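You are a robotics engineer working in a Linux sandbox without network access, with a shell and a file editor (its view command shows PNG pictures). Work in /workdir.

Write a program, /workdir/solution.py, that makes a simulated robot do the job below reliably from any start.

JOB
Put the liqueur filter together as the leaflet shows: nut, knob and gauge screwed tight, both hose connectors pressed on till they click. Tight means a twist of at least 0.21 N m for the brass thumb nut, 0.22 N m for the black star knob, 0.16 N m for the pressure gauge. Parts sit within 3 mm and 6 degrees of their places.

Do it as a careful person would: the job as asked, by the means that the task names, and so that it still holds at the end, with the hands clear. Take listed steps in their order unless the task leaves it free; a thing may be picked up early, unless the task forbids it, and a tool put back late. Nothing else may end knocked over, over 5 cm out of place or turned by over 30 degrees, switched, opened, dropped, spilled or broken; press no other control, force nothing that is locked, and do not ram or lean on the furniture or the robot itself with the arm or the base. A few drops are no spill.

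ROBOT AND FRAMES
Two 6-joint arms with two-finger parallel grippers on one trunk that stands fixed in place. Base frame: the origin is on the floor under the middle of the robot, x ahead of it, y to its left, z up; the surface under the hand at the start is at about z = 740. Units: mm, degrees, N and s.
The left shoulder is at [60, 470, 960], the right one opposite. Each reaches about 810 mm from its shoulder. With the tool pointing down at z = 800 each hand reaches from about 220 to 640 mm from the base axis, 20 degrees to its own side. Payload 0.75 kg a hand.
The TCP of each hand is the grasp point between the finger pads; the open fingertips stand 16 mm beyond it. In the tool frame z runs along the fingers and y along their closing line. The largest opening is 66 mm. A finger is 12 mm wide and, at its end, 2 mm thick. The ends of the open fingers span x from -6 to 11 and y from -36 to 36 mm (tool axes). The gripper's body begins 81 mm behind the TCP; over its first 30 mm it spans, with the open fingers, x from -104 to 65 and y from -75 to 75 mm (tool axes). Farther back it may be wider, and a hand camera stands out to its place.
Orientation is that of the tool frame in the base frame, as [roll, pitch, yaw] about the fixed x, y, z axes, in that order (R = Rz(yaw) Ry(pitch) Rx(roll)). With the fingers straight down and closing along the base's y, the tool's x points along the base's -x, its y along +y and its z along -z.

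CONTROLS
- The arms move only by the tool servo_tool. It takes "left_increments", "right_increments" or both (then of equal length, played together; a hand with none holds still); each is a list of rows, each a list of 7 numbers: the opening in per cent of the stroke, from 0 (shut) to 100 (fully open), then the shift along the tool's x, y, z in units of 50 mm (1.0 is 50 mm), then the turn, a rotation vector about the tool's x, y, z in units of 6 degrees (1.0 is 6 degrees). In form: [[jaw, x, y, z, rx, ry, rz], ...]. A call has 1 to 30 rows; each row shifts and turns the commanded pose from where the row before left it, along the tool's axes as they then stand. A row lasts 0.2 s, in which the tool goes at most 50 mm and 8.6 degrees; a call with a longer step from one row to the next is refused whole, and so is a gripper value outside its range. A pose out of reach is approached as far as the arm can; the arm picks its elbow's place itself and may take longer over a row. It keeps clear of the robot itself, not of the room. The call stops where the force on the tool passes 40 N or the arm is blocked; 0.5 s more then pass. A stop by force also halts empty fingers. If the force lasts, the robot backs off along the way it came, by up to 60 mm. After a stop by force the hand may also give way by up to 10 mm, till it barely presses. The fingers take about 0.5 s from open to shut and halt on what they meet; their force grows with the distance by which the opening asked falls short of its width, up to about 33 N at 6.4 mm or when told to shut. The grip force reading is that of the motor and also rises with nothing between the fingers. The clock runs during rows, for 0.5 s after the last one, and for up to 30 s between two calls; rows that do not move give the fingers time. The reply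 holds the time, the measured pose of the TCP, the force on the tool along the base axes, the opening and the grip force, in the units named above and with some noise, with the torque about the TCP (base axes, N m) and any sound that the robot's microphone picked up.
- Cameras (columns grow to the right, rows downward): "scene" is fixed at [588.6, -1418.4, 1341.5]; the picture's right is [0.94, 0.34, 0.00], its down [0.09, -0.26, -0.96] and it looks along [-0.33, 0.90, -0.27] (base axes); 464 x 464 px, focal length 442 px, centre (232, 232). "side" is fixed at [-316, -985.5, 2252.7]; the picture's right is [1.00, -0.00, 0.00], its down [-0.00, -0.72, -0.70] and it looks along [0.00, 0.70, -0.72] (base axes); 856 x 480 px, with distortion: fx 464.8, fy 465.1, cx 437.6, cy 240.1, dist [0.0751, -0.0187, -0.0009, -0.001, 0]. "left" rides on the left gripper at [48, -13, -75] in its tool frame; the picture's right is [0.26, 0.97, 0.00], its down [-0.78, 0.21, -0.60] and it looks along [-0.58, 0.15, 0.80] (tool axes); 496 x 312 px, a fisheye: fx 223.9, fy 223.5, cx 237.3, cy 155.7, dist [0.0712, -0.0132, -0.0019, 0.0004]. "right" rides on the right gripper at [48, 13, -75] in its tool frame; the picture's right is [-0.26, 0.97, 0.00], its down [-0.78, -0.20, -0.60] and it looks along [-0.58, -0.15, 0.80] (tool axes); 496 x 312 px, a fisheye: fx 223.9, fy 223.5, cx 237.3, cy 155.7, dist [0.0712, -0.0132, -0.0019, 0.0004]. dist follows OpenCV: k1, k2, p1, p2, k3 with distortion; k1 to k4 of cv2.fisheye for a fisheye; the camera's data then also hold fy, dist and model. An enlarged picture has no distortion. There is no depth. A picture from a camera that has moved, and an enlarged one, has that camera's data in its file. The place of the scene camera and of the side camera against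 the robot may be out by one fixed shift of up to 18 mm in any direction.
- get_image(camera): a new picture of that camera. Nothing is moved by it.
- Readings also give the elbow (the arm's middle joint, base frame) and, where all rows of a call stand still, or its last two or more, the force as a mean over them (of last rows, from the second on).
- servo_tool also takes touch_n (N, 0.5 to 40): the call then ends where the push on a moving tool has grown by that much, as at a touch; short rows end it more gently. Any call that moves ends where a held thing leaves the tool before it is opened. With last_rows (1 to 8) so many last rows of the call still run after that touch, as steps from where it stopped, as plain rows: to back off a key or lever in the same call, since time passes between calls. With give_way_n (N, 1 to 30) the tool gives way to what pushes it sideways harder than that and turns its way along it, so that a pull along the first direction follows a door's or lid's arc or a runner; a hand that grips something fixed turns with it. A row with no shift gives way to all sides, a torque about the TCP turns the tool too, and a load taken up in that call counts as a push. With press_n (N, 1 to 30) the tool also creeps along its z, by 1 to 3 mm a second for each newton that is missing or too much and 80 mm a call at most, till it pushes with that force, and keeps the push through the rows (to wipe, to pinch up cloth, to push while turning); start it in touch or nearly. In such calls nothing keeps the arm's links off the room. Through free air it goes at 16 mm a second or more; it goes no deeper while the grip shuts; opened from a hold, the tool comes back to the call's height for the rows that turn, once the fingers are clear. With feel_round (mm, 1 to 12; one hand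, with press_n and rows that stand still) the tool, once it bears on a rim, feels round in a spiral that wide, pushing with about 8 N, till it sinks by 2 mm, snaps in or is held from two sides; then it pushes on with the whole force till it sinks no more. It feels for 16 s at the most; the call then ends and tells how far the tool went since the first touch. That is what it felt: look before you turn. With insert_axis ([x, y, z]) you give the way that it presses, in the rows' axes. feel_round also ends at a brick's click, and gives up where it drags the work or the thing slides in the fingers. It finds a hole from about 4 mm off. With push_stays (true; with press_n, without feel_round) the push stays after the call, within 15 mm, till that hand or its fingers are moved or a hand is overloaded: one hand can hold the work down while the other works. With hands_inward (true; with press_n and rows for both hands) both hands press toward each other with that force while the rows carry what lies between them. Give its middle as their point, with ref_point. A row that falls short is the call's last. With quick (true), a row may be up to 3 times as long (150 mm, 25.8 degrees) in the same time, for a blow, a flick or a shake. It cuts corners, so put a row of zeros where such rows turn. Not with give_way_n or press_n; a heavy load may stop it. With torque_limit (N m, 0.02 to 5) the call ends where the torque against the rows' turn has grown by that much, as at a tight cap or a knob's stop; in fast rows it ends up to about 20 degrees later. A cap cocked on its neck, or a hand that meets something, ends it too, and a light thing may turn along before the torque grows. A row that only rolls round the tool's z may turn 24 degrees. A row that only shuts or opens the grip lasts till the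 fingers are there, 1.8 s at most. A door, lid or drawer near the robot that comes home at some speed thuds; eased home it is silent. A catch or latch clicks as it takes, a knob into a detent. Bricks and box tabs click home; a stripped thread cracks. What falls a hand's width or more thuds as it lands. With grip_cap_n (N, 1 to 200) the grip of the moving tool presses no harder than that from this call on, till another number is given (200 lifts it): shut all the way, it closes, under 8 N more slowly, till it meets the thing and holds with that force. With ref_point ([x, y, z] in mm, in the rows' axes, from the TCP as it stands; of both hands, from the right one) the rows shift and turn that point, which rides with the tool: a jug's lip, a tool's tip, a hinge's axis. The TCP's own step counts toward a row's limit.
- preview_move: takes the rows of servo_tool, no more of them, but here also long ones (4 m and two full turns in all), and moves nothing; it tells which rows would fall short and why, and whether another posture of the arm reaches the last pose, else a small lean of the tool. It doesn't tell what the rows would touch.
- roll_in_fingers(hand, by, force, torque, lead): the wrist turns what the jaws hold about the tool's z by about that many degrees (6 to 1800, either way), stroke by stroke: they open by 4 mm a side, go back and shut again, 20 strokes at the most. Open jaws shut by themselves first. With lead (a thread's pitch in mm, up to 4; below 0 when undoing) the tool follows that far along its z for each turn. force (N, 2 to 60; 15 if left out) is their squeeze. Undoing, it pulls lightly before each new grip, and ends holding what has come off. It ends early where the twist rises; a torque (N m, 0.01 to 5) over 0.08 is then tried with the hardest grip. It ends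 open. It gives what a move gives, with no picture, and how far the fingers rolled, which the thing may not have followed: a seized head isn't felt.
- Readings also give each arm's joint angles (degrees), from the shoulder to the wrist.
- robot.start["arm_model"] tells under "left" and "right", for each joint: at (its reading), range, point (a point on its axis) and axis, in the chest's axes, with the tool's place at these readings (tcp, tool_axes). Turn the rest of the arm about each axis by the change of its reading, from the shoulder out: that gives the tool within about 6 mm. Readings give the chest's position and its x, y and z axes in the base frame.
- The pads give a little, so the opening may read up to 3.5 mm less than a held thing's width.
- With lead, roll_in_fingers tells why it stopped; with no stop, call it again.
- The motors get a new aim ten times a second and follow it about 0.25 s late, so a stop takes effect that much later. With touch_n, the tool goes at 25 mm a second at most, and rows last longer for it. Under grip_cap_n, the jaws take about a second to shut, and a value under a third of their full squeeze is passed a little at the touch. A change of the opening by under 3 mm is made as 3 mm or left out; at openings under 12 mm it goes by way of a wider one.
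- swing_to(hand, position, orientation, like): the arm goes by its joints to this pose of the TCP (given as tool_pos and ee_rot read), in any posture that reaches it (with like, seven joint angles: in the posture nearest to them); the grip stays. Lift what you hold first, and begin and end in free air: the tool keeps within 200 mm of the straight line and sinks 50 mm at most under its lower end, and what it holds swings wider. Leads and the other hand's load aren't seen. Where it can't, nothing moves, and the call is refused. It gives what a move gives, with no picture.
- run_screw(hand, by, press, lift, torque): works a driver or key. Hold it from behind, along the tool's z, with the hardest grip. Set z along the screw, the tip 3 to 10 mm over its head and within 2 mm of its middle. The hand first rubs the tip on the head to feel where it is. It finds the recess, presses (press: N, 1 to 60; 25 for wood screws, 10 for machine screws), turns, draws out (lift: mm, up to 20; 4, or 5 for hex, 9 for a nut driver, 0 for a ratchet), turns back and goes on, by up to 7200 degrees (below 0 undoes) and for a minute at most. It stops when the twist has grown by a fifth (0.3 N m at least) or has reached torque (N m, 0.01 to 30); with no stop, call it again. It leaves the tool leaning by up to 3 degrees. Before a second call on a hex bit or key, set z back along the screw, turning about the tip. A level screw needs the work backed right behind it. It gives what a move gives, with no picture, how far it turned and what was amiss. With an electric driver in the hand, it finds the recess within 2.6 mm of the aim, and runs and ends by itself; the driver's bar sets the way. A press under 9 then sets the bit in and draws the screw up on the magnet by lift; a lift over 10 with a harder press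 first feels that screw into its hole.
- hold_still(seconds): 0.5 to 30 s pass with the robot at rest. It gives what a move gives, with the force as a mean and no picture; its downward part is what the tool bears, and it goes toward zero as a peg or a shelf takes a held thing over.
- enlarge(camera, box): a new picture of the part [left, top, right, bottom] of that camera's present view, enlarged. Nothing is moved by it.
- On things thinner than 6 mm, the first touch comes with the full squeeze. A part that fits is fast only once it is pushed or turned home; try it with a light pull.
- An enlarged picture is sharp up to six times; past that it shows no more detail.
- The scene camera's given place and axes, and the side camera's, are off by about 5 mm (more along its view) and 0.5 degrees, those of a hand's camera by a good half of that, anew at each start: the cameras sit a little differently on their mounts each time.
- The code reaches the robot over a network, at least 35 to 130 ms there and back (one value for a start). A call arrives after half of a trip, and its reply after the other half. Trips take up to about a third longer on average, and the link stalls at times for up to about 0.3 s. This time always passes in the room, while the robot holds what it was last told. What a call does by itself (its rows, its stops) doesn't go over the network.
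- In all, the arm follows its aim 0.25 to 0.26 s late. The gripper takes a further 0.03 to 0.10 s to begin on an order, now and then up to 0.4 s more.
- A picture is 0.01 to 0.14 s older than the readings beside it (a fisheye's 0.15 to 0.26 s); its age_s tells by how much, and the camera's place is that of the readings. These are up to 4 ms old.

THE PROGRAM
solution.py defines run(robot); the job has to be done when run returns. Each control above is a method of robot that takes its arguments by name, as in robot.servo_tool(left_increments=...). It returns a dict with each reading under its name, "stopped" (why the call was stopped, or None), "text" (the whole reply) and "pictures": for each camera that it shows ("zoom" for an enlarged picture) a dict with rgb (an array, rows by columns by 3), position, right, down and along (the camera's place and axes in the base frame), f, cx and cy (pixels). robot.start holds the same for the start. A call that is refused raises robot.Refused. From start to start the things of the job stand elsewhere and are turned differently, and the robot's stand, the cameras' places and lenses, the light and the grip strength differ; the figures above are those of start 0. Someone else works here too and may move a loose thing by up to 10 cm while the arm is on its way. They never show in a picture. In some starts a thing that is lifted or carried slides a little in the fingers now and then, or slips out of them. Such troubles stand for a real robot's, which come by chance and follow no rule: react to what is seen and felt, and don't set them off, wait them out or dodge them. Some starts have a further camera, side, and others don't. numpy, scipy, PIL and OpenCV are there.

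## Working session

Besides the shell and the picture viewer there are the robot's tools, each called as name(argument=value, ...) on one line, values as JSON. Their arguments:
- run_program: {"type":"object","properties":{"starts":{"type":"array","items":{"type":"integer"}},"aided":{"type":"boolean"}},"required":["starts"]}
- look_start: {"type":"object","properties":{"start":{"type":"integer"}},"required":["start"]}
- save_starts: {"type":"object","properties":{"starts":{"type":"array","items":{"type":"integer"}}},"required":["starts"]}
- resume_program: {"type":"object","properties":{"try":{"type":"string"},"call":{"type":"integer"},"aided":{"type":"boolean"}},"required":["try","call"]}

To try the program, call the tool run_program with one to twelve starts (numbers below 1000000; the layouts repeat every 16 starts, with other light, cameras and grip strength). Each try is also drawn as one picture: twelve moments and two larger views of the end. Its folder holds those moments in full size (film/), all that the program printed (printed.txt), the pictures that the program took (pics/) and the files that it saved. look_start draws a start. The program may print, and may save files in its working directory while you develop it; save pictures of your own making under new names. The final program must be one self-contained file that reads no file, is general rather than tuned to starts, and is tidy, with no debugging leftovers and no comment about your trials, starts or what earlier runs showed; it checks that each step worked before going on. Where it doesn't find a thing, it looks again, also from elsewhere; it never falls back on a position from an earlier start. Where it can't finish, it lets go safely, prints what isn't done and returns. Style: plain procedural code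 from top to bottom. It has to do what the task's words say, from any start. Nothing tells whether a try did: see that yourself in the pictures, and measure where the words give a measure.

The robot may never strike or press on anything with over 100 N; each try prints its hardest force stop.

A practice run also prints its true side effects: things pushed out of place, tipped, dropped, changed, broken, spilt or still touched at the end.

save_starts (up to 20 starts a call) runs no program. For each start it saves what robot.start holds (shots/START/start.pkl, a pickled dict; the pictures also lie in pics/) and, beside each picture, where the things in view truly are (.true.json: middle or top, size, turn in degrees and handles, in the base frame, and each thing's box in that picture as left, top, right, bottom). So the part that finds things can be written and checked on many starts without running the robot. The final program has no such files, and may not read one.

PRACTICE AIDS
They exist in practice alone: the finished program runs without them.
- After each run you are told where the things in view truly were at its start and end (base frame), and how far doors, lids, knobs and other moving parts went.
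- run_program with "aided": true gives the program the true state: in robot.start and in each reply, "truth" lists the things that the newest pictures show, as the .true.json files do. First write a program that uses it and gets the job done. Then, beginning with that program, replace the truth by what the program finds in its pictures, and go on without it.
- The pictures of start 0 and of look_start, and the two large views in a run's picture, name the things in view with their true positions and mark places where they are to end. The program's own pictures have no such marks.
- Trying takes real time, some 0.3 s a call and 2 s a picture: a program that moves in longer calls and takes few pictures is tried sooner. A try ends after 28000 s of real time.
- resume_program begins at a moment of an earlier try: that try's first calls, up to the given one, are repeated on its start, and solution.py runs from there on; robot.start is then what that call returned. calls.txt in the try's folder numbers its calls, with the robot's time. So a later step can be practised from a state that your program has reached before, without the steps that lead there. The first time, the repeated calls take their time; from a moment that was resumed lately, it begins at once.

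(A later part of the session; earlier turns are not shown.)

```bash
cd /workdir; cat dev/src/s1_core.py; cat dev/src/s8_carry.py
```

```text
"""Puts the liqueur filter together: ring, discs and pads, nut, bell, knob, gauge, hose connectors."""
from types import SimpleNamespace as Bag

import cv2
import numpy as np
from scipy.spatial.transform import Rotation

HANDS = ("left", "right")
UP = np.array([0.0, 0.0, 1.0])
STROKE = 66.0
UPPER_ARM, ELBOW_BEND, FOREARM, HAND_LENGTH = 305.94, 11.31, 300.0, 199.8
JOINT_LOW = np.array([-170.0, -100.0, 23.0, -135.0, 14.0, -170.0])
JOINT_HIGH = np.array([170.0, 67.0, 170.0, 135.0, 122.0, 170.0])
FRICTION = np.array([0.27, 0.65, 0.38, 0.12, 0.1, 0.3])
STIFFNESS = np.array([2.0, 4.3, 3.8, 0.8, 1.45, 0.3])

# Sections (x from, x to, y from, y to, z) through a finger, y counted outward from its pad.
FINGER = [[(-3.5, 7.5, 0, 2, 16), (-27, 30, 0, 20, -47)], [(-27, 30, 0, 20, -47), (-20, 22, 0, 22, -81)]]

TABLE = 740.0
PLATE, BOSS, SHOULDER, ROD_TOP = 24.0, 32.0, 117.0, 158.0
NIPPLE = {"red": (-66.0, -28.0), "blue": (66.0, -28.0)}
STUD = (65.9, 31.9)
BASE_PLACES = [(430, 0), (430, 130), (430, -130)]
STEEL = np.array([0.99, 0.99, 1.02])

S = Bag()


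class Trouble(Exception):
    """A step did not work."""


# ---------------------------------------------------------------- geometry

def length(v):
    return np.linalg.norm(v, axis=-1)


def unit(v):
    v = np.asarray(v, float)
    return v / (length(v)[..., None] + 1e-12)


def from_rotvec(degrees):
    return cv2.Rodrigues(np.radians(np.asarray(degrees, float)))[0]


def to_rotvec(R):
    return Rotation.from_matrix(R).as_rotvec(degrees=True)


def plane_turn(degrees, i, j):
    c, s = np.cos(np.radians(degrees)), np.sin(np.radians(degrees))
    R = np.zeros(np.shape(c) + (3, 3))
    R[..., i, i], R[..., j, j], R[..., i, j], R[..., j, i], R[..., 3 - i - j, 3 - i - j] = c, c, -s, s, 1
    return R


def about_y(degrees):
    return plane_turn(degrees, 2, 0)


def about_z(degrees):
    return plane_turn(degrees, 0, 1)


def angle(a, b):
    return np.degrees(np.arctan2(length(np.cross(a, b)), np.dot(a, b)))


def bearing(v):
    return np.degrees(np.arctan2(v[..., 1], v[..., 0]))


def tilt_of(T):
    return np.degrees(np.arccos(np.clip(T[..., 2, 2], -1, 1)))


def wrap(degrees):
    return (degrees + 180.0) % 360.0 - 180.0


def swing(a, b):
    """The shortest rotation that takes direction a to direction b."""
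    axis = np.cross(a, b)
    if length(axis) < 1e-9:
        axis = np.cross(a, [0.3, 0.5, 0.8])
    return from_rotvec(unit(axis) * angle(a, b))


def pose(R, p):
    T = np.zeros(np.broadcast_shapes(np.shape(R)[:-2], np.shape(p)[:-1]) + (4, 4))
    T[..., :3, :3], T[..., :3, 3], T[..., 3, 3] = R, p, 1
    return T


def upright(p):
    return pose(np.eye(3), p)


def inverse(T):
    R = T[..., :3, :3].swapaxes(-1, -2)
    return pose(R, -(R @ T[..., :3, 3:])[..., 0])


def carry(T, points):
    points = np.asarray(points, float)
    return points @ T[..., :3, :3].swapaxes(-1, -2) + (T[..., None, :3, 3] if T.ndim > 2 and points.ndim > 1 else T[..., :3, 3])


def shifted(T, by):
    return pose(T[..., :3, :3], T[..., :3, 3] + by)


def backed(T, by):
    """A tool pose drawn back along the fingers."""
    return shifted(T, -by * T[..., :3, 2])


def turned(T, R, centre):
    return pose(R @ T[:3, :3], centre + R @ (T[:3, 3] - centre))


def between(A, B, share):
    R = A[:3, :3] @ from_rotvec(share * to_rotvec(A[:3, :3].T @ B[:3, :3]))
    return pose(R, A[:3, 3] + share * (B[:3, 3] - A[:3, 3]))


def gap(A, B):
    """Distance and angle between two poses."""
    return length(A[:3, 3] - B[:3, 3]), np.degrees(np.arccos(np.clip(((A[:3, :3] * B[:3, :3]).sum() - 1) / 2, -1, 1)))


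def pointing(heading, lean):
    """Tool axes with the camera behind the fingers, which lean towards the heading."""
    return about_z(heading) @ about_y(180.0 - lean)


def circle(radius, z, count):
    a = np.linspace(0, 2 * np.pi, int(count), endpoint=False)
    return np.c_[radius * np.cos(a), radius * np.sin(a), 0 * a + z]


# ---------------------------------------------------------------- the arms

def forward(arm, q):
    R = about_z(-arm.side * q[..., 0]) @ about_y(q[..., 1])
    p = arm.shoulder + R @ [60.0, 0.0, 300.0]
    R = R @ about_y(q[..., 2])
    p = p + FOREARM * R[..., 2]
    R = R @ about_z(-arm.side * q[..., 3]) @ about_y(q[..., 4]) @ about_z(-arm.side * q[..., 5])
    return pose(R, p + HAND_LENGTH * R[..., 2])


def backward(arm, T):
    """Joint angles for a tool pose; a wrist out of reach gives an elbow angle below its limit."""
    d = T[..., :3, 3] - HAND_LENGTH * T[..., :3, 2] - arm.shoulder
    far = length(d)
    slope = np.degrees(np.arctan2(length(d[..., :2]), d[..., 2]))
    upper, fore = (np.degrees(np.arccos(np.clip((a * a + far * far - b * b) / (2 * a * far), -1, 1)))
                   for a, b in ((UPPER_ARM, FOREARM), (FOREARM, UPPER_ARM)))
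    q2 = slope - upper - ELBOW_BEND
    q3 = slope + fore - q2 - np.maximum(0.0, far - UPPER_ARM - FOREARM)
    M = (about_z(bearing(d)) @ about_y(slope + fore)).swapaxes(-1, -2) @ T[..., :3, :3]
    return np.stack([-arm.side * bearing(d), q2, q3, -arm.side * bearing(M[..., 2]),
                     np.degrees(np.arccos(np.clip(M[..., 2, 2], -1, 1))), -arm.side * bearing(M[..., 2, :] * [-1, 1, 0])], -1)


def joints_for(arm, T):
    """What the joints read when the tool truly is at T."""
    q = backward(arm, T) - arm.fix[:6]
    q[..., 5] = wrap(q[..., 5])
    return q


def slack(q):
    """Degrees left to the nearest joint limit."""
    return np.minimum(q - JOINT_LOW, JOINT_HIGH - q).min(-1)


def strain(q):
    """How awkward a posture is: without end beyond the joints' limits."""
    near = np.stack([(42 - q[..., 2]) / 12, (30 - q[..., 4]) / 10, (q[..., 4] - 108) / 10, (abs(q[..., 3]) - 30) / 70,
                     (abs(q[..., 5]) - 60) / 150, (abs(q[..., 5]) - 155) / 10], -1)
    return np.where(slack(q) > 0, (np.maximum(near, 0) ** 2).sum(-1), np.inf)


def read_pose(reply, name):
    return pose(Rotation.from_euler("xyz", reply[name + "_ee_rot"], degrees=True).as_matrix(), reply[name + "_tool_pos"])


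def take_readings(reply):
    S.reply = reply
    S.clicks += any(sound in str(reply.get("heard")) for sound in ("snap", "click"))
    for arm in S.arms:
        arm.read = read_pose(reply, arm.name)
        arm.q = backward(arm, arm.read)
        arm.width = reply[arm.name + "_width"]
        arm.force = np.array(reply.get(arm.name + "_mean force") or reply[arm.name + "_force"])
        arm.torque = np.array(reply[arm.name + "_wrist_torque"])


def other(arm):
    return S.arms[arm is S.arms[0]]


def tool(arm):
    return forward(arm, arm.q + arm.fix[:6])


def camera_pose(picture):
    u, _, vt = np.linalg.svd(np.array([picture["right"], picture["down"], picture["along"]]).T)
    return pose(u @ vt, picture["position"])


def begin(robot):
    S.robot, S.arms, S.stack, S.bell_on, S.base, S.boards, S.parts = robot, [], 0.0, False, None, [], list_parts()
    S.back, S.clicks, S.busy = np.full(GRID.shape[1], 610.0), 0, None
    for name, side in zip(HANDS, (1, -1)):
        shoulder = np.add(robot.start["chest position"], robot.start["arm_model"][name]["point"][1])
        S.arms.append(Bag(name=name, side=side, shoulder=shoulder, fix=np.zeros(12), seat=np.zeros(3), seat_doubt=3.0,
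                          jaw=STROKE, held=None, clamp=0.0, bias=np.zeros(6), friction=FRICTION, gain=1.0, tint=np.ones(3, np.float32)))
    take_readings(robot.start)
    for arm in S.arms:
        arm.aim = arm.read.copy()
        arm.mount = inverse(arm.read) @ camera_pose(robot.start["pictures"][arm.name])
        arm.lens = lens_of(robot.start["pictures"][arm.name])
        even_out(arm, robot.start["pictures"][arm.name])
        arm.open_view = develop(arm, robot.start["pictures"][arm.name])
# ---------------------------------------------------------------- taking and bringing a part

def body(part, T=None):
    return carry(part.T if T is None else T, surface(part.kind.bulk))


def move_base(T):
    S.base = base_pose(*T[:2, 3], bearing(T[:, 0]))
    for part in S.parts:
        if part.fitted:
            part.T = S.base @ upright(part.at)


def rise(arm, by, pace=25.0):
    """Straight up, or as far up as the arm gets."""
    here = tool(arm)
    for share in (1, 0.75, 0.5, 0.25):
        if slack(joints_for(arm, shifted(here, share * by * UP))) > -2:
            return glide(arm, shifted(here, share * by * UP), pace)


def leave(arm):
    """Takes the open hand away by the freest way: back along the fingers, upward, or up and towards the shoulder."""
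    here, room = tool(arm), surroundings()
    ways = (-here[:3, 2], UP, unit(2 * UP + unit(arm.shoulder - here[:3, 3])))
    paths = [shifted(here, np.outer(np.linspace(10, LOOK, 8), way)) for way in ways]
    paths = [path[slack(joints_for(arm, path)) > -2] for path in paths]
    paths = [path for path in paths if len(path)]
    if paths:
        glide(arm, max(paths, key=lambda path: min(clearance(arm, room, path, arm.width, arm.width).min(), 4) + len(path) / 2)[-1], 20)


def lift_clear(arm, by):
    """Lifts the held part, right off the rod if it is on it."""
    local = carry(inverse(S.base), (tool(arm) @ arm.G)[:3, 3])
    rise(arm, max(by, ROD_TOP + 14 - local[2]) if length(local[:2]) < 30 else by, 15)


def look_round(part, near):
    """Looks for a part round about a place, from two sides. Tells whether it is there."""
    marks, pics = np.array([[near[0] + dx, near[1] + dy, TABLE] for dx in (-100, 0, 100) for dy in (-100, 0, 100)]), []
    for _ in range(2):
        arm = look_down_on(marks, 230, S.arms, [pic.T[:3, 3] for pic in pics])
        if arm:
            pics.append(closeup(arm, marks, 25))
    cover_known(pics)
    return bool(pics) and adopt(part, search(pics, part, near))


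def find_again(part, near):
    """Looks for a part where it was last seen, then all over the table, then closely at whatever is most like it."""
    part.T, part.near = None, near
    if near is None or not look_round(part, near):
        pics = overlook()
        cover_known(pics)
        found = search(pics, part, seeds=6)
        if not (adopt(part, found) or any(look_round(part, middle_of(part, seen.T)) for seen in found[:3])):
            raise Trouble("it was not found")


def look_closely(arm, part):
    """The part's pose as the hand sees it from close by, if it is still there."""
    def worth(seen):
        return seen.merit * seen.score

    def sharpened(starts):
        doubt = (0.5, 0.5, 3, 3, 3, 1.5)
        starts = [best_rest([pic], part, starts).T, *starts, *shifted(starts, -2 * UP)]
        seen = max((fit_part([pic], part, T, (*wide, 1.5, 1, 0.7), doubt) for T in starts for wide in ((), (4, 3, 2))), key=worth)
        seen = max((fit_part([pic], part, seen.T @ upright(along * UP), (1.5, 1, 0.7), doubt) for along in (0, 3, -3)), key=worth)
        return polish([pic], part, seen, doubt)

    pic = closeup(arm, body(part), 14)
    cover_known([pic], part)
    level = levelled(part, part.T[None])
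    known = level if angle(part.T[:3, 2], level[0, :3, 2]) < (7 if part.kind is BELL else 4) else rested(part, part.T[None])
    seen = sharpened(shifted(known, np.outer((0, 1), middle_of(part) - middle_of(part, known[0]))))
    others = [rested(part, end_for_end(part, known) @ upright(np.outer((0, 5, -5), UP)))] if abs(part.T[2, 2]) < 0.5 else []
    if seen.score < 0.6:
        others.append(poses_at([pic], part, middle_of(part), part.kind.bulk[-1][1] / 2))
    for starts in others:
        rival = sharpened(starts) if len(starts) else seen
        seen = rival if worth(rival) > 1.3 * worth(seen) else seen
    by_shape = seen.edges > (0.65 if part.kind.two_sided else 0.45) and part.kind is not DISC
    return seen.T if by_shape or seen.merit > 0.18 or seen.merit > 0.1 and seen.score > 0.36 else None


def holding(grip):
    return max(grip.width - 5.5, 1.2) < grip.arm.width < grip.width + 4.5


def look_in_hand(arm):
    """Measures how the held part sits between the fingers."""
    part = arm.held
    pic = closeup(arm, body(part, tool(arm) @ arm.G), 10)
    pic.T, centre = eye(arm), np.array([2.0, 0, 12])
    starts = [shifted(turned(arm.G, about_y(tip), centre), [x, 0, z]) for tip, x, z in
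              ((0, 0, 0), (0, 3, 0), (0, -3, 0), (0, 0, 4), (10, 0, 0), (-10, 0, 0), (22, 0, 0), (-22, 0, 0))]
    best, doubt = None, (4, 5, 4, 3, 2, 2) if part.kind is RING else (1, 5, 1, 3, 1, 1.5)
    for G in starts:
        seen = fit_part([pic], part, G, (3, 2, 1.5, 1, 0.7), doubt)
        if best is None or seen.merit > best.merit * 1.05:
            best = seen
    best = polish([pic], part, best, doubt)
    if best.merit > 0.1:
        arm.G = best.T
    return best.merit > 0.1


def let_go(arm, up):
    arm.held = None
    set_jaw(arm, arm.width + 1.5 + LET_GO)
    rise(arm, up)


def nearest_turn(T, G, like, step=1.0):
    """The tool pose that holds a part at T and is most like a given one."""
    poses = around(T, G, np.arange(0, 360, step))
    return poses[(poses[:, :3, :3] * like[:3, :3]).sum((1, 2)).argmax()]


def close_in(part, grip, way):
    """Brings the open fingers round a part, looking twice on the way. Tells whether it still was where it had been."""
    arm, goal, before = grip.arm, way.T, part.T
    take_turn(arm)
    arm.jaw = way.opening
    travel(arm, backed(goal, LOOK), rest=3)
    for back in (18, 0):
        now = look_closely(arm, part)
        if now is None or length(middle_of(part, now) - middle_of(part, before)) > 9 or angle(now[:3, 2], before[:3, 2]) > 9:
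            glide(arm, backed(goal, LOOK))
            part.T = now
            if now is None:
                find_again(part, middle_of(part, before))
            return False
        part.T = now
        goal = shifted(nearest_turn(now, grip.G, goal, 60 if part.kind is KNOB else 1), -1.3 * (part.kind in (RING, DISC)) * now[:3, 2])
        if slack(joints_for(arm, goal)) < -2:
            part.shunned.append((arm.name, grip.lean))
            leave(arm)
            return False
        glide(arm, backed(goal, back), 25 if back else 7, rest=3)
    settle(arm, goal, 1.0, high=1.2)
    return True


def take(part):
    """Picks a part up. Gives the plan for carrying it."""
    for _ in range(7):
        if part.T is None:
            find_again(part, part.near)
        plan = plan_carry(part)
        grip, arm = plan.grip, plan.grip.arm
        if not close_in(part, grip, plan.ways[0]):
            continue
        set_jaw(arm, 0, 4)
        if holding(grip):
            arm.held, arm.clamp, arm.G = part, arm.width, inverse(tool(arm)) @ part.T
            arm.G[1, 3] = grip.G[1, 3]
            glide(arm, shifted(tool(arm), 12 * UP), 6, free=False)
            lift_clear(arm, 43)
            look_in_hand(arm)
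            return plan
        set_jaw(arm, plan.ways[0].opening)
        leave(arm)
        part.shunned.append((arm.name, grip.lean))
    raise Trouble("it could not be picked up")


def viewpoint_near(arm, T):
    """A pose like T from which the base shows past the fingers and what they hold."""
    view = photo(arm)
    if arm.held:
        cover_part([view], arm.held, view.tool @ arm.G)
    shifts = np.vstack([circle(far, up, 1 + far / 8) for far in range(0, 200, 28) for up in (0, 30)])
    poses, room = shifted(T, shifts), surroundings(arm.held)
    marks = carry(S.base, [[x, y, PLATE] for x in (-88, -60, 0, 60, 88) for y in (-55, -28, 55)])
    cost = 12 * np.maximum(0.75 - clear_view(arm, poses, marks, view), 0) + length(shifts) / 70 + strain(joints_for(arm, poses))
    cost += 20 * (clearance(arm, room, poses, arm.width, arm.width) < 10)
    if arm.held:
        cost += 20 * (load_clearance(room, arm.held.kind, poses @ arm.G) < 8)
    return poses[cost.argmin()]


def sight_base(arm):
    """The base's pose as the hand sees it from where it is, if it is still there."""
    pic = closeup(arm, carry(S.base, [[x, y, PLATE] for x in (-90, 90) for y in (-58, 58)]))
    for part in S.parts:
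        if part.T is not None or part is arm.held:
            cover_part([pic], part, tool(arm) @ arm.G if part is arm.held else part.T)
    shape, doubt = base_shape(True, S.stack, S.bell_on), (0.3, 0.3, 1.5, 4, 4, 1.0)
    seen = fit([pic], shape, S.base, (5, 3, 2, 1.5, 1, 0.7), doubt)
    if seen.score < 0.45:
        starts = [S.base @ pose(about_z(way), shift) for way in (-4, 0, 4) for shift in circle(9, 0, 6)]
        rival = max((fit([pic], shape, T, (7, 5, 3, 2, 1.5, 1, 0.7), doubt) for T in starts), key=lambda rival: rival.score)
        seen = rival if rival.score > max(0.42, seen.score + 0.1) else seen
    if seen.score < 0.3 or seen.count < 25:
        return None
    move_base(seen.T)
    return seen.T


def lower(arm, goal, touch, pace=4.0):
    """Goes down to a pose till something is felt. Tells how far short of it the hand stays."""
    for _ in range(3):
        before = tool(arm)[2, 3]
        stopped = glide(arm, goal, pace, free=False, touch_n=touch)
        if not stopped or before - tool(arm)[2, 3] < 1.0:
            break
    return tool(arm)[2, 3] - goal[2, 3]


def put_down(arm, stop=None):
    """Puts the held part down: as planned if that can be done, else wherever there is room."""
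    part, room = arm.held, surroundings(arm.held)
    grip = Bag(arm=arm, width=arm.clamp + 1.5)
    for stop in [stop] * (stop is not None) + [part.T] + sum(stops_for(part, room), []):
        way = way_to_put(shifted(stop, 3 * UP), 40, grip, arm.G, room, 1.5)
        if way:
            travel(arm, shifted(way.T, 40 * UP))
            glide(arm, shifted(way.T, 5 * UP), 12)
            settle(arm, shifted(way.T, 5 * UP), 1.5)
            lower(arm, shifted(way.T, -5 * UP), 7, 2)
            part.T = stop
            return let_go(arm, 45)
    raise Trouble("no way was found to put it down")


def hover(arm, grip):
    """Brings the held part over its place. Gives the tool's pose for each height of the part there, and the drop."""
    part = arm.held
    way = way_to_fit(part, grip, arm.G, surroundings(part), 1.5)
    if way is None:
        return None
    x, y, z = part.place
    over = shifted(way.T, (part.hover - z - way.drop) * UP)
    travel(arm, viewpoint_near(arm, over), rest=3)
    base = sight_base(arm)
    if base is None:
        raise Trouble("the base is gone")
    travel(arm, over)
    look_in_hand(arm)
    level = nearest_turn(base @ upright([x, y, 0]), arm.G, way.T)
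    return Bag(at=lambda height: shifted(level, height * base[:3, 2]), drop=way.drop, base=base)


def height(arm, site):
    """How high the held part is over the base's underside."""
    return carry(inverse(site.base), (tool(arm) @ arm.G)[:3, 3])[2]


def astray(arm, site, mouth=0.0):
    """How far the held part's hole, at that height in the part, is beside the line of its pin."""
    return length(carry(inverse(site.base) @ tool(arm) @ arm.G, mouth * UP)[:2] - arm.held.place[:2])


def line_up(arm, site, z, mouth=0.0, within=0.7):
    """Comes down to a height with the held part's hole on the line of its pin.

    A shoulder that turns back sticks for a while and throws the hand off, so the last steps only go down."""
    point = carry(arm.G, mouth * UP)
    for _ in range(2):
        if height(arm, site) > z + 13 or astray(arm, site, mouth) > 4 or gap(tool(arm), site.at(z))[1] > 1.8:
            glide(arm, site.at(z + 8), 10)
    steer(arm, point, carry(site.at(z), point), 2.0, tries=2)
    for _ in range(5):
        if height(arm, site) > z + 1.2 and arm.force[2] < 10:
            creep(arm, -np.clip(height(arm, site) - z, 3, 6) * UP)
    steer(arm, point, carry(site.at(z), point), within)
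```

```bash
cd /workdir; cat dev/src/s6_plan.py; grep -n "bias" dev/src/*.py dev/t_common.py; cat dev/t_common.py; cat dev/t_full.py dev/t_short.py dev/mk.sh
```

```text
# ---------------------------------------------------------------- room to move

def surface(bulk):
    """Points all over a stack of round sections (z0, z1, radius)."""
    rings = [circle(r, z, 3 + r) for z0, z1, r in bulk for z in np.linspace(z0, z1, int(2 + (z1 - z0) / 7))]
    return np.vstack(rings + [circle(r / 2, z1, 5) for _, z1, r in bulk if r > 9])


def flat_blocks():
    """The boards and the base's plate, each as its pose, half length, half width and height."""
    return [(board.T, *board.half, BOARD) for board in S.boards] + ([] if S.base is None else [(S.base, 90, 57.5, PLATE)])


def surroundings(without=None):
    """What the hands have to keep off: points on the parts and on the pins and pegs, and blocks."""
    points = [carry(part.T, surface(part.kind.bulk)) for part in S.parts if part is not without and part.T is not None]
    points += [carry(board.T, surface([(BOARD, BOARD + 9, 3.5)]) + [x, y, 0]) for board in S.boards for x, y in board.pegs]
    blocks = flat_blocks() + [(upright([-40, 0, TABLE]), 225, 580, 105)]
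    if any(part.T is None and part.kind is BELL for part in S.parts):
        blocks.append((upright([450, 0, TABLE]), 260, 900, ROD_TOP + 5))
    if S.base is not None:
        blocks += [(S.base @ pose(about_z(way), 0), 21.3, 8.8, BOSS) for way in range(0, 180, 45)]
        points.append(carry(S.base, surface([(BOSS, SHOULDER, 4.8), (SHOULDER, ROD_TOP, 2.7)])))
        points += [carry(S.base, surface([(PLATE + 4, PLATE + 12, 4.7)]) + [x, y, 0]) for x, y in (STUD, *NIPPLE.values())]
    return Bag(points=np.vstack(points + [np.zeros((0, 3))]), blocks=blocks)


def outside(*overs):
    """Distance from a box, given by how far a point lies beyond each pair of its faces."""
    return np.sqrt(sum(np.maximum(over, 0) ** 2 for over in overs)) + np.minimum(np.maximum.reduce(overs), 0)


def off_hand(arm, p, inner, outer):
    """Distance of points (tool frame) from the hand, with the fingers anywhere between two openings."""
    x, y, z = p[..., 0], abs(p[..., 1]), p[..., 2]
    back = 16 - z
    finger = outside(abs(back - 48) - 48, 0.94 * (abs(x - 2) - np.clip(6 + 0.365 * back, 6, 30)),
                     np.maximum(inner / 2 - y, 0.96 * (y - outer / 2 - np.clip(2.5 + 0.28 * back, 2.5, 22))))
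    rail = outside(abs(x) - 21, y - 75, abs(z + 94) - 13)
    wrist = outside(abs(x + 10) - 45, y - 35, abs(z + 175) - 70)
    camera = length(p - np.float32([53, -14.5 * arm.side, -82])) - 12.5
    stalk = outside(abs(x - 35) - 15, y - 18, abs(z + 92) - 6)
    dummy = outside(abs(0.906 * (x + 87.4) - 0.423 * (z + 115)) - 21, y - 21, abs(0.423 * (x + 87.4) + 0.906 * (z + 115)) - 12)
    return np.minimum.reduce([finger, rail, wrist, camera, stalk, dummy])


def hand_points(arm, inner, outer):
    """Points along the hand's edges."""
    points = [[2 + a * min(6 + 0.365 * back, 30), b * y, 16 - back] for back in (0, 4, 9, 15, 24, 40, 63)
              for y in (inner / 2, outer / 2 + 2.5 + 0.28 * back) for a in (1, -1) for b in (1, -1)]
    points += [[x, y, z] for x in (21, -21) for y in (-75, -38, 0, 38, 75) for z in (-81, -107)]
    points += [[x, y, z] for x, z in ((-101.5, -96), (-111.5, -117), (35, -150), (35, -235), (-45, -235)) for y in (-21, 21)]
    return np.vstack([points, [53, -14.5 * arm.side, -82] + 12.5 * unit([[1, 0, 0], [1, 0, 0.5], [1, 0, 1], [0.5, 0, 1], [0, 0, 1]])])


def off_blocks(room, p):
    high, short = p[..., 2] - TABLE, np.interp(p[..., 1], GRID[0, :, 1], S.back) - 6 - p[..., 0]
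    gaps = [high, outside(short, high - 92), np.maximum(short, 0.45 * high + 0.9 * short), 740 - p[..., 0]]
    for T, half_x, half_y, top in room.blocks:
        local = (p - T[:3, 3]) @ T[:3, :3]
        gaps.append(outside(abs(local[..., 0]) - half_x, abs(local[..., 1]) - half_y, local[..., 2] - top))
    return np.minimum.reduce(gaps)


def clearance(arm, room, poses, inner, outer):
    """The least gap around the hand at each pose. Fingertips may come closer to a flat top than the rest."""
    edges = hand_points(arm, inner, outer)
    gaps = (off_blocks(room, carry(poses, edges)) + np.clip(edges[:, 2] / 8 + 1, -4, 3)).min(-1)
    centres = backed(poses, 70)[:, :3, 3]
    low, high = centres.min(0) - 150, centres.max(0) + 150
    near = room.points[((room.points > low) & (room.points < high)).all(1)]
    if len(near):
        gaps = np.minimum(gaps, off_hand(arm, carry(inverse(poses), near).astype(np.float32), inner, outer).min(-1))
    return gaps


def path_cost(arm, room, path, inner, outer, least=4.0):
    """Rates several candidate paths at once; path holds one stack of poses for each of their stations."""
    joints = joints_for(arm, np.array(path))
    cost = strain(joints).max(0) + np.where(np.ptp(joints, axis=0)[:, 3:].max(1) > 60, np.inf, 0)
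    gaps = np.full(len(cost), np.inf)
    for poses in path:
        live = np.isfinite(cost) & (gaps >= least)
        if live.any():
            gaps[live] = np.minimum(gaps[live], clearance(arm, room, poses[live], inner, outer))
    return np.where(gaps >= least, cost + (np.maximum(11 - gaps, 0) / 4.5) ** 2, np.inf)


def load_clearance(room, kind, poses):
    """The least gap around a carried part at each of its poses."""
    gaps = off_blocks(room, carry(poses, surface(kind.bulk))).min(-1)
    if len(room.points):
        local = carry(inverse(poses), room.points)
        for z0, z1, r in kind.bulk:
            gaps = np.minimum(gaps, outside(length(local[..., :2]) - r, abs(local[..., 2] - (z0 + z1) / 2) - (z1 - z0) / 2).min(-1))
    return gaps


def travel(arm, goal, **options):
    """Goes to a pose in free air by the joints, arching as high over the things on the table as is needed."""
    room, start, end = surroundings(arm.held), arm.q, joints_for(arm, goal)
    share = np.linspace(0, 1, 201)[:, None]
    best = None
    for lift in (0, 4, 8, 13, 19, 26, 34):
        ramp = min(0.3, lift / (2 * lift + abs(end - start)[:3].max() + 1e-6)) + 1e-6
        path = (start + (end - start) * np.clip((share - 0.7 * ramp) / (1 - 1.4 * ramp), 0, 1)
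                + lift * np.clip(np.minimum(share, 1 - share) / ramp, 0, 1) * [0, -1, 0.55, 0, 0.3, 0])
        path = np.clip(path, np.minimum(JOINT_LOW, np.minimum(start, end)), np.maximum(JOINT_HIGH, np.maximum(start, end)))
        poses = forward(arm, path[::4] + arm.fix[:6])
        gaps = clearance(arm, room, poses, arm.width, arm.width)
        if arm.held:
            gaps = np.minimum(gaps, load_clearance(room, arm.held.kind, poses @ arm.G))
        away = [length(poses[:, :3, 3] - poses[k, :3, 3]) for k in (0, -1)]
        spare = (gaps - np.minimum(25, np.minimum(gaps[0] + 0.1 * away[0], gaps[-1] + 0.1 * away[1]) - 4)).min()
        if best is None or spare > best[0]:
            best = spare, path
        if spare >= 0:
            break
    if best[0] < -15:
        raise Trouble("no free way was found for the arm")
    poses, joints, last = forward(arm, best[1]), [], arm.read
    for k in range(1, len(poses)):
        far, wide = gap(last, poses[k + 1]) if k + 1 < len(poses) else (99, 99)
        if far > (30 if arm.held else 38) or wide > 7:
            joints.append(best[1][k])
            last = poses[k]
    return follow(arm, joints, 45.0, **options)


def park(arm):
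    goal = pose(pointing(0, 5), [290, 500 * arm.side, 1010])
    if gap(tool(arm), goal)[0] > 40:
        travel(arm, goal, rest=0)


def take_turn(arm):
    """Gets the other hand out of the way."""
    S.busy = other(arm)
    park(other(arm))
    S.busy = arm


# ---------------------------------------------------------------- choosing grips

HEADINGS = np.arange(0.0, 360.0, 7.5)
DETOUR = 8.0


def grip_at(arm, z, width, lean, aside=0.0, ahead=2.0, cost=0.0):
    """A way to hold a part. G is the part's pose in the tool's frame."""
    R = pointing(0, lean)
    return Bag(arm=arm, G=inverse(pose(R, [0, 0, z] - R @ [ahead, aside * arm.side, 12])), lean=lean, z=z, width=width, cost=cost)


def grips(kind):
    """Ways to hold a part, best first. A camera that looks along a part's axis can't tell its tilt."""
    found = []
    for arm in S.arms:
        for z, width, aside, least, most, cost in kind.holds:
            for lean in np.arange(-most, most + 1, 5.0):
                blind = 0 if kind in (RING, DISC) else 2.5 * np.exp(-((lean + 38) / 25) ** 2)
                if least <= abs(lean) and (abs(lean) < 70 or lean % 15 == 0):
                    found.append(grip_at(arm, z, width, lean, aside, cost=cost + blind + 0.01 * np.clip(lean, 0, 50)))
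    return sorted(found, key=lambda grip: grip.cost + abs(grip.lean) / 10)


def around(T, G, headings=HEADINGS):
    """Tool poses that hold a round part at T, from all sides."""
    return T @ pose(about_z(headings), 0) @ inverse(G)


def best_way(grip, room, poses, stations, openings):
    """The best of several tool poses, each with a path through the stations. Upright and level hands are preferred.

    openings lists by how much the fingers open beyond the part, with the least gap allowed and a cost."""
    tilt = 180 - tilt_of(poses)
    cost = np.where((tilt < 92) & (abs(poses[:, 2, 1]) < 0.6), (tilt / 31) ** 2 + (poses[:, 2, 1] / 0.25) ** 2, np.inf)
    poses, cost, best = poses[np.isfinite(cost)], cost[np.isfinite(cost)], None
    for play, least, extra in openings:
        if len(poses) and (best is None or best.cost > cost.min() + extra + 2):
            opening = min(grip.width + play, STROKE)
            total = path_cost(grip.arm, room, stations(poses), grip.width - 2, opening, least) + cost + extra
            if total.min() < (best.cost if best else np.inf):
                best = Bag(T=poses[total.argmin()], cost=total.min(), opening=opening)
    return best


def way_to_take(part, T, grip, room):
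    headings = (60 * np.arange(6)[:, None] + [-8, 0, 8]).ravel() if part.kind is KNOB else HEADINGS
    return best_way(grip, room, around(T, grip.G, headings), lambda poses: [backed(poses, back) for back in (0, 12, 30, LOOK)]
                    + [shifted(poses, up * UP) for up in (20, 55)], ((20, 4, 0), (12, 3, 1.5), (7, 0.5, 4)))


def way_to_put(T, rise, grip, G, room, least=4.0):
    """The best way to lower a held part to T from that far above, let go of it and come back up."""
    return best_way(grip, room, around(T, G), lambda poses: [shifted(poses, up * UP) for up in np.linspace(0, rise, int(2 + rise / 14))],
                    [(LET_GO, least, 0)])


def way_to_fit(part, grip, G, room, least=4.0):
    """As way_to_put, at the part's place on the base; a part on the rod may be let go above its place."""
    x, y, z = part.place
    best = None
    for drop in part.kind.drops:
        if drop == part.kind.drops[0] or z + drop < SHOULDER - 14:
            way = way_to_put(S.base @ upright([x, y, z + drop]), part.hover - z - drop, grip, G, room, least)
            if way and (best is None or way.cost + drop / 25 < best.cost):
                best = Bag(T=way.T, cost=way.cost + drop / 25, drop=drop)
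            elif best:
                break
    return best


def turning_arc(arm, room, T, G, width, least, elbow):
    """The longest run of headings over which the hand can turn a part at T, that far off other things, its elbow that much bent."""
    headings = np.arange(0.0, 360.0, 3.0)
    poses = around(T, G, headings)
    cost = path_cost(arm, room, [poses, shifted(poses, -2 * UP), shifted(poses, 15 * UP)], width - 2, width + LET_GO, least)
    q = joints_for(arm, poses)
    linked = np.isfinite(cost + np.roll(cost, 1)) & (abs(q - np.roll(q, 1, 0)).max(1) < 12) & (q[:, 2] > elbow)
    best, run = (0, 0), 0
    for k in range(2 * len(headings)):
        run = min(run + 1, len(headings) - 1) if linked[k % len(headings)] else 0
        best = max(best, (run, k))
    return 3.0 * best[1] - 3.0 * best[0], 3.0 * best[1]


def cheapest(options, *legs):
    """The grip for which all legs together cost least, with the way for each leg."""
    best = None
    for grip in options:
        ways, cost = [], grip.cost
        for leg in legs:
            if cost < (best.cost if best else np.inf):
                ways.append(leg(grip))
                cost += ways[-1].cost if ways[-1] else np.inf
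        if cost < (best.cost if best else np.inf):
            best = Bag(grip=grip, ways=ways, cost=cost, stop=None)
    return best


def remembered(leg):
    known = {}
    return lambda grip: known[id(grip)] if id(grip) in known else known.setdefault(id(grip), leg(grip))


def free_spots(room, radius):
    """Flat, open places on the table or a board, the handiest for both arms first."""
    spots = GRID[::3, ::3].reshape(-1, 3).copy()
    space = CELL * cv2.distanceTransform(np.pad(np.uint8(S.bare), 1), cv2.DIST_L2, 5)[1:-1:3, 1:-1:3].ravel() - 10
    for T, half_x, half_y, top in flat_blocks():
        local = abs(carry(inverse(T), spots))
        beyond = outside(local[:, 0] - half_x, local[:, 1] - half_y)
        if top == BOARD:
            spots[beyond < 0, 2] += BOARD
            beyond = np.where(abs(beyond) > radius + 6, 40 + abs(beyond), 0)
        space = np.minimum(space, beyond)
    space = np.minimum(space, length(spots[:, None, :2] - room.points[::4, :2]).min(1))
    reach = np.max([length(spots[:, :2] - arm.shoulder[:2]) for arm in S.arms], axis=0)
    cost = np.where((space > radius + 16) & (spots[:, 0] > 260) & (reach < 950), reach - 2 * np.minimum(space - radius, 60), np.inf)
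    chosen = []
    for k in np.argsort(cost):
        if np.isfinite(cost[k]) and len(chosen) < 8 and all(length(spots[k] - spot) > 75 for spot in chosen):
            chosen.append(spots[k])
    return chosen


def stops_for(part, room):
    """Poses in which a part may be put down to be taken anew: standing, or if it doesn't stand now, lying any way round."""
    radius, height = max(r for _, _, r in part.kind.bulk), part.kind.bulk[-1][1]
    stops = [[upright(spot)] for spot in free_spots(room, radius)]
    if part.T[2, 2] < 0.5 and not part.kind.two_sided:
        stops += [[pose(about_z(way) @ about_y(90), spot + radius * UP) @ upright(-height / 2 * UP) for way in range(0, 360, 30)]
                  for spot in free_spots(room, max(radius, 0.45 * height))]
    return stops


def plan_carry(part):
    """How to take a part and where to bring it: to its place, or to a spot from where another grip gets it there."""
    room, options = surroundings(part), grips(part.kind)
    take = remembered(lambda grip: way_to_take(part, part.T, grip, room))
    fit_on = remembered(lambda grip: way_to_fit(part, grip, grip.G, room))
    for grip in options:
        grip.cost += 3 * part.shunned.count((grip.arm.name, grip.lean))
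    best = cheapest(options, take, fit_on)
    if best and best.cost < DETOUR + 4:
        return best
    fallback, tried = None, 0
    for stops in stops_for(part, room):
        if tried >= 3:
            break
        worked = False
        for stop in stops:
            second = cheapest([grip for grip in options if abs(grip.lean) <= 90], lambda grip: way_to_take(part, stop, grip, room), fit_on)
            first = (second or not fallback) and cheapest(options, take, lambda grip: way_to_put(stop, 40, grip, grip.G, room))
            if first:
                first.stop, first.cost = stop, first.cost + (second.cost if second else np.inf) + DETOUR
                fallback, worked = fallback or first, worked or bool(second)
                if second and (not best or first.cost < best.cost):
                    best = first
        tried += worked
    if not (best or fallback):
        raise Trouble("no way was found to take it and bring it to its place")
    return best or fallback
dev/src/s1_core.py:223:                          jaw=STROKE, held=None, clamp=0.0, bias=np.zeros(6), friction=FRICTION, gain=1.0, tint=np.ones(3, np.float32)))
dev/src/s2_motion.py:4:    arm.aim, arm.bias = arm.read.copy(), np.zeros(6)
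dev/src/s2_motion.py:46:    A move through free air also teaches how far the joints sag (bias) and, where they turn back, their friction."""
dev/src/s2_motion.py:48:    drag = was = np.clip((before - arm.bias) / arm.friction, -1, 1)
dev/src/s2_motion.py:53:        aims.append(forward(arm, q + arm.bias + arm.friction * drag))
dev/src/s2_motion.py:64:        drag = np.where(slid | turned_back, way, np.clip((lead - arm.bias) / arm.friction, -1, 1))
dev/src/s2_motion.py:65:        arm.bias = np.clip(lead - arm.friction * drag, -4, 4)
dev/src/s2_motion.py:105:    tips, axis, bias = [0, 0, 10], goal[:3, 2] if axis is None else axis, arm.bias
dev/src/s2_motion.py:110:        if gap(forward(arm, arm.q + arm.bias), forward(arm, arm.q + bias))[0] > 9:
dev/src/s2_motion.py:111:            arm.bias = bias
dev/src/s2_motion.py:139:    arm.bias = arm.bias + extra
dev/src/s2_motion.py:147:    arm.bias = lead_of(arm)
dev/src/s9_fit.py:211:    arm, bias, steps = grip.arm, grip.arm.bias, np.linspace(0, degrees, int(abs(degrees) / pace) + 2)[1:]
dev/src/s9_fit.py:216:    arm.bias = bias
def true_on_base(part):
    if not S.truth0: return
    T=peek(S.base[:3,3]+UP*80,110) or []; B=[t for t in T if t['name']=='filter base']; c=[t for t in T if t['name']==part.name]
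    if B and c:
        M=inverse(base_pose(*B[0]['centre'][:2],B[0]['yaw'])); t=min(c,key=lambda t:length(carry(M,t['centre'])-part.place-UP*5))
        log('TRUE',part.name,(carry(M,t['centre'])-UP*part.kind.bulk[-1][1]/2).round(1),'tilt',t['tilt'],'yaw',t['yaw'],'base',B[0]['centre'],B[0]['yaw'])
    else: log('TRUE',part.name,'not seen')
def idx(part): return [p is part for p in S.parts].index(True)
def hook(name,after=None,before=None):
    G=globals(); f0=G[name]
    def w(*a,**k):
        if before: before(*a)
        r=f0(*a,**k)
        if after: after(r,*a)
        return r
    G[name]=w
def _ti(s,*a): Exception.__init__(s,*a); log('TROUBLE',*a,_chain())
Trouble.__init__=_ti
real_run=run
def hooks():
    trace()
    def done(r,part):
        true_on_base(part); k=idx(part); log('DONE',k,part.name,round(S.reply['t'])); S.next=k+1; save_state(str(k+1))
    hook('fit_in',done)
    def seen(T,arm,part,hs):
        log('PIN',part.name,f'm{BEST[0]:.2f} s{BEST[1]:.2f}',None if T is None else ((carry(inverse(S.base),T[:3,3])-part.place).round(1),round(angle(T[:3,2],UP),1)),'' if T is None else err(part,T)); shot('pin',part.kind.shape,T)
    hook('see_on_pin',seen)
    hook('put_on',lambda r,arm,site:(log('PUT',r,round(height(arm,site),1),'drop',site.drop),true_on_base(arm.held)))
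    hook('plan_turning',lambda p,part:log('TURN',p.grip.arm.name,p.grip.lean,p.first,p.last))
    def tw(r,grip):
        extra=''; arm=grip.arm
        if S.truth0 and 'tighten' in _chain()+_sys._getframe(2).f_code.co_name:
            part=S.parts[S.next]; T=peek(S.base[:3,3]+UP*80,110) or []; c=[t for t in T if t['name']==part.name]; B=[t for t in T if t['name']=='filter base']
            if c and B: extra='yaw %.0f z %.0f base %.0f'%(c[0]['yaw'],c[0]['centre'][2],B[0]['yaw'])
        log('TWIST %.2f'%r,'q6 %.2f'%(-arm.torque@arm.read[:3,2]),'hand %.1f'%bearing((tool(arm)@grip.G)[:3,0]),'T',arm.torque,'F',arm.force,extra)
    hook('twist',tw)
    hook('tighten',lambda r,grip,run,need,idle:log('TIGHT',r,round(run),round(idle,2)))
    hook('find_again',lambda r,part,near:log('FOUND',part.name,middle_of(part).round(),part.T[:3,2].round(2)))
    hook('nudge',lambda r,ring,side:(log('NUDGE',S.base[:3,:3].T@side),true_on_base(ring)))
    hook('deliver',lambda r,part:save_state('on%d'%idx(part)))
def _begin(robot,b=begin):
    b(Counted(robot)); S.fixed={k:{a:b for a,b in v.items() if a!='rgb'} for k,v in robot.start['pictures'].items()}
    S.truth0=robot.start.get('truth'); S.next=0
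def full(robot):
    globals()['begin']=_begin
    def ready(r):
        log('SURVEY',S.reply['t'],[p.name for p in S.parts if p.T is None]); save_state('0'); hooks()
    hook('get_ready',ready)
    real_run(robot); log('END',S.reply['t'])
def resume(robot,path,upto=14):
    load_state(robot,path); hooks()
    for part in S.parts[S.next:upto]: persist(fit_in,take_stock,part)
    persist(stand_clear,lambda:None); log('END',S.reply['t'])
def run(robot): full(robot)
def run(robot):
    globals()['begin']=_begin
    begin(robot)
    persist(get_ready,lambda:None)
    log('SURVEY',S.reply['t'],[p.name for p in S.parts if p.T is None]); save_state('0'); hooks()
    try:
        for k in (0,1,9,10,11,12,13):
            S.next=k; persist(fit_in,take_stock,S.parts[k])
    except (Trouble,robot.Refused) as e: print('Not done',k,e)
    persist(stand_clear,lambda:None); log('END',S.reply['t'],[a.friction.round(2) for a in S.arms])
#!/bin/bash
cd /workdir; cat dev/t_common.py $1 > /tmp/t.py; python3 dev/build.py /tmp/t.py; python3 -m py_compile solution.py
```

```bash
cd /workdir; grep -n -A6 "def twist_between\|def moved" dev/src/*.py; cat dev/n3.py; cat dev/sub.py
```

```text
dev/src/s3_vision.py:185:def twist_between(A, B):
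dev/src/s3_vision.py-186-    """Turn (degrees, about A's origin) and shift that take pose A to pose B."""
dev/src/s3_vision.py-187-    return np.r_[to_rotvec(B[:3, :3] @ A[:3, :3].T), B[:3, 3] - A[:3, 3]]
dev/src/s3_vision.py-188-
dev/src/s3_vision.py-189-
dev/src/s3_vision.py-190-def fit(pics, shape, T, spans, doubt, screens=(), anchor=None):
dev/src/s3_vision.py-191-    """Pulls a shape onto the edges of pictures, searching spans millimetres wide.
from off import *
import glob
for run in sys.argv[1:]:
  L=[]
  for f in glob.glob(f'../runs/{run}/state_*.pkl'):
    d,n=pickle.load(open(f,'rb')); L.append((n,f.split('_')[-1],d))
  print(run,[a.fix[:6].round(1) for a in d['arms']],[a.friction.round(2) for a in d['arms']])
  for n,f,d in sorted(L,key=lambda x:x[0]):
    a=d['busy']; print(n,f,a.name[0],twist_between(a.read,forward(a,a.q+a.bias)).round(1), a.q.round())
def sub(p,*pairs):
    p='/workdir/dev/'+p; s=open(p).read()
    for a,b in pairs:
        assert a in s,a
        s=s.replace(a,b)
    open(p,'w').write(s)
def between(p,a,b,new):
    p='/workdir/dev/'+p; s=open(p).read(); i=s.index(a); j=s.index(b,i) if b else len(s)
    open(p,'w').write(s[:i]+new+s[j:])
[ctx7] run 035 = full aided 63,65,66,112,93,119,131,68,70,74,75,78: 12/12 by positions
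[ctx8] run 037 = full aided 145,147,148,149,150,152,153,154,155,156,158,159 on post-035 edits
```

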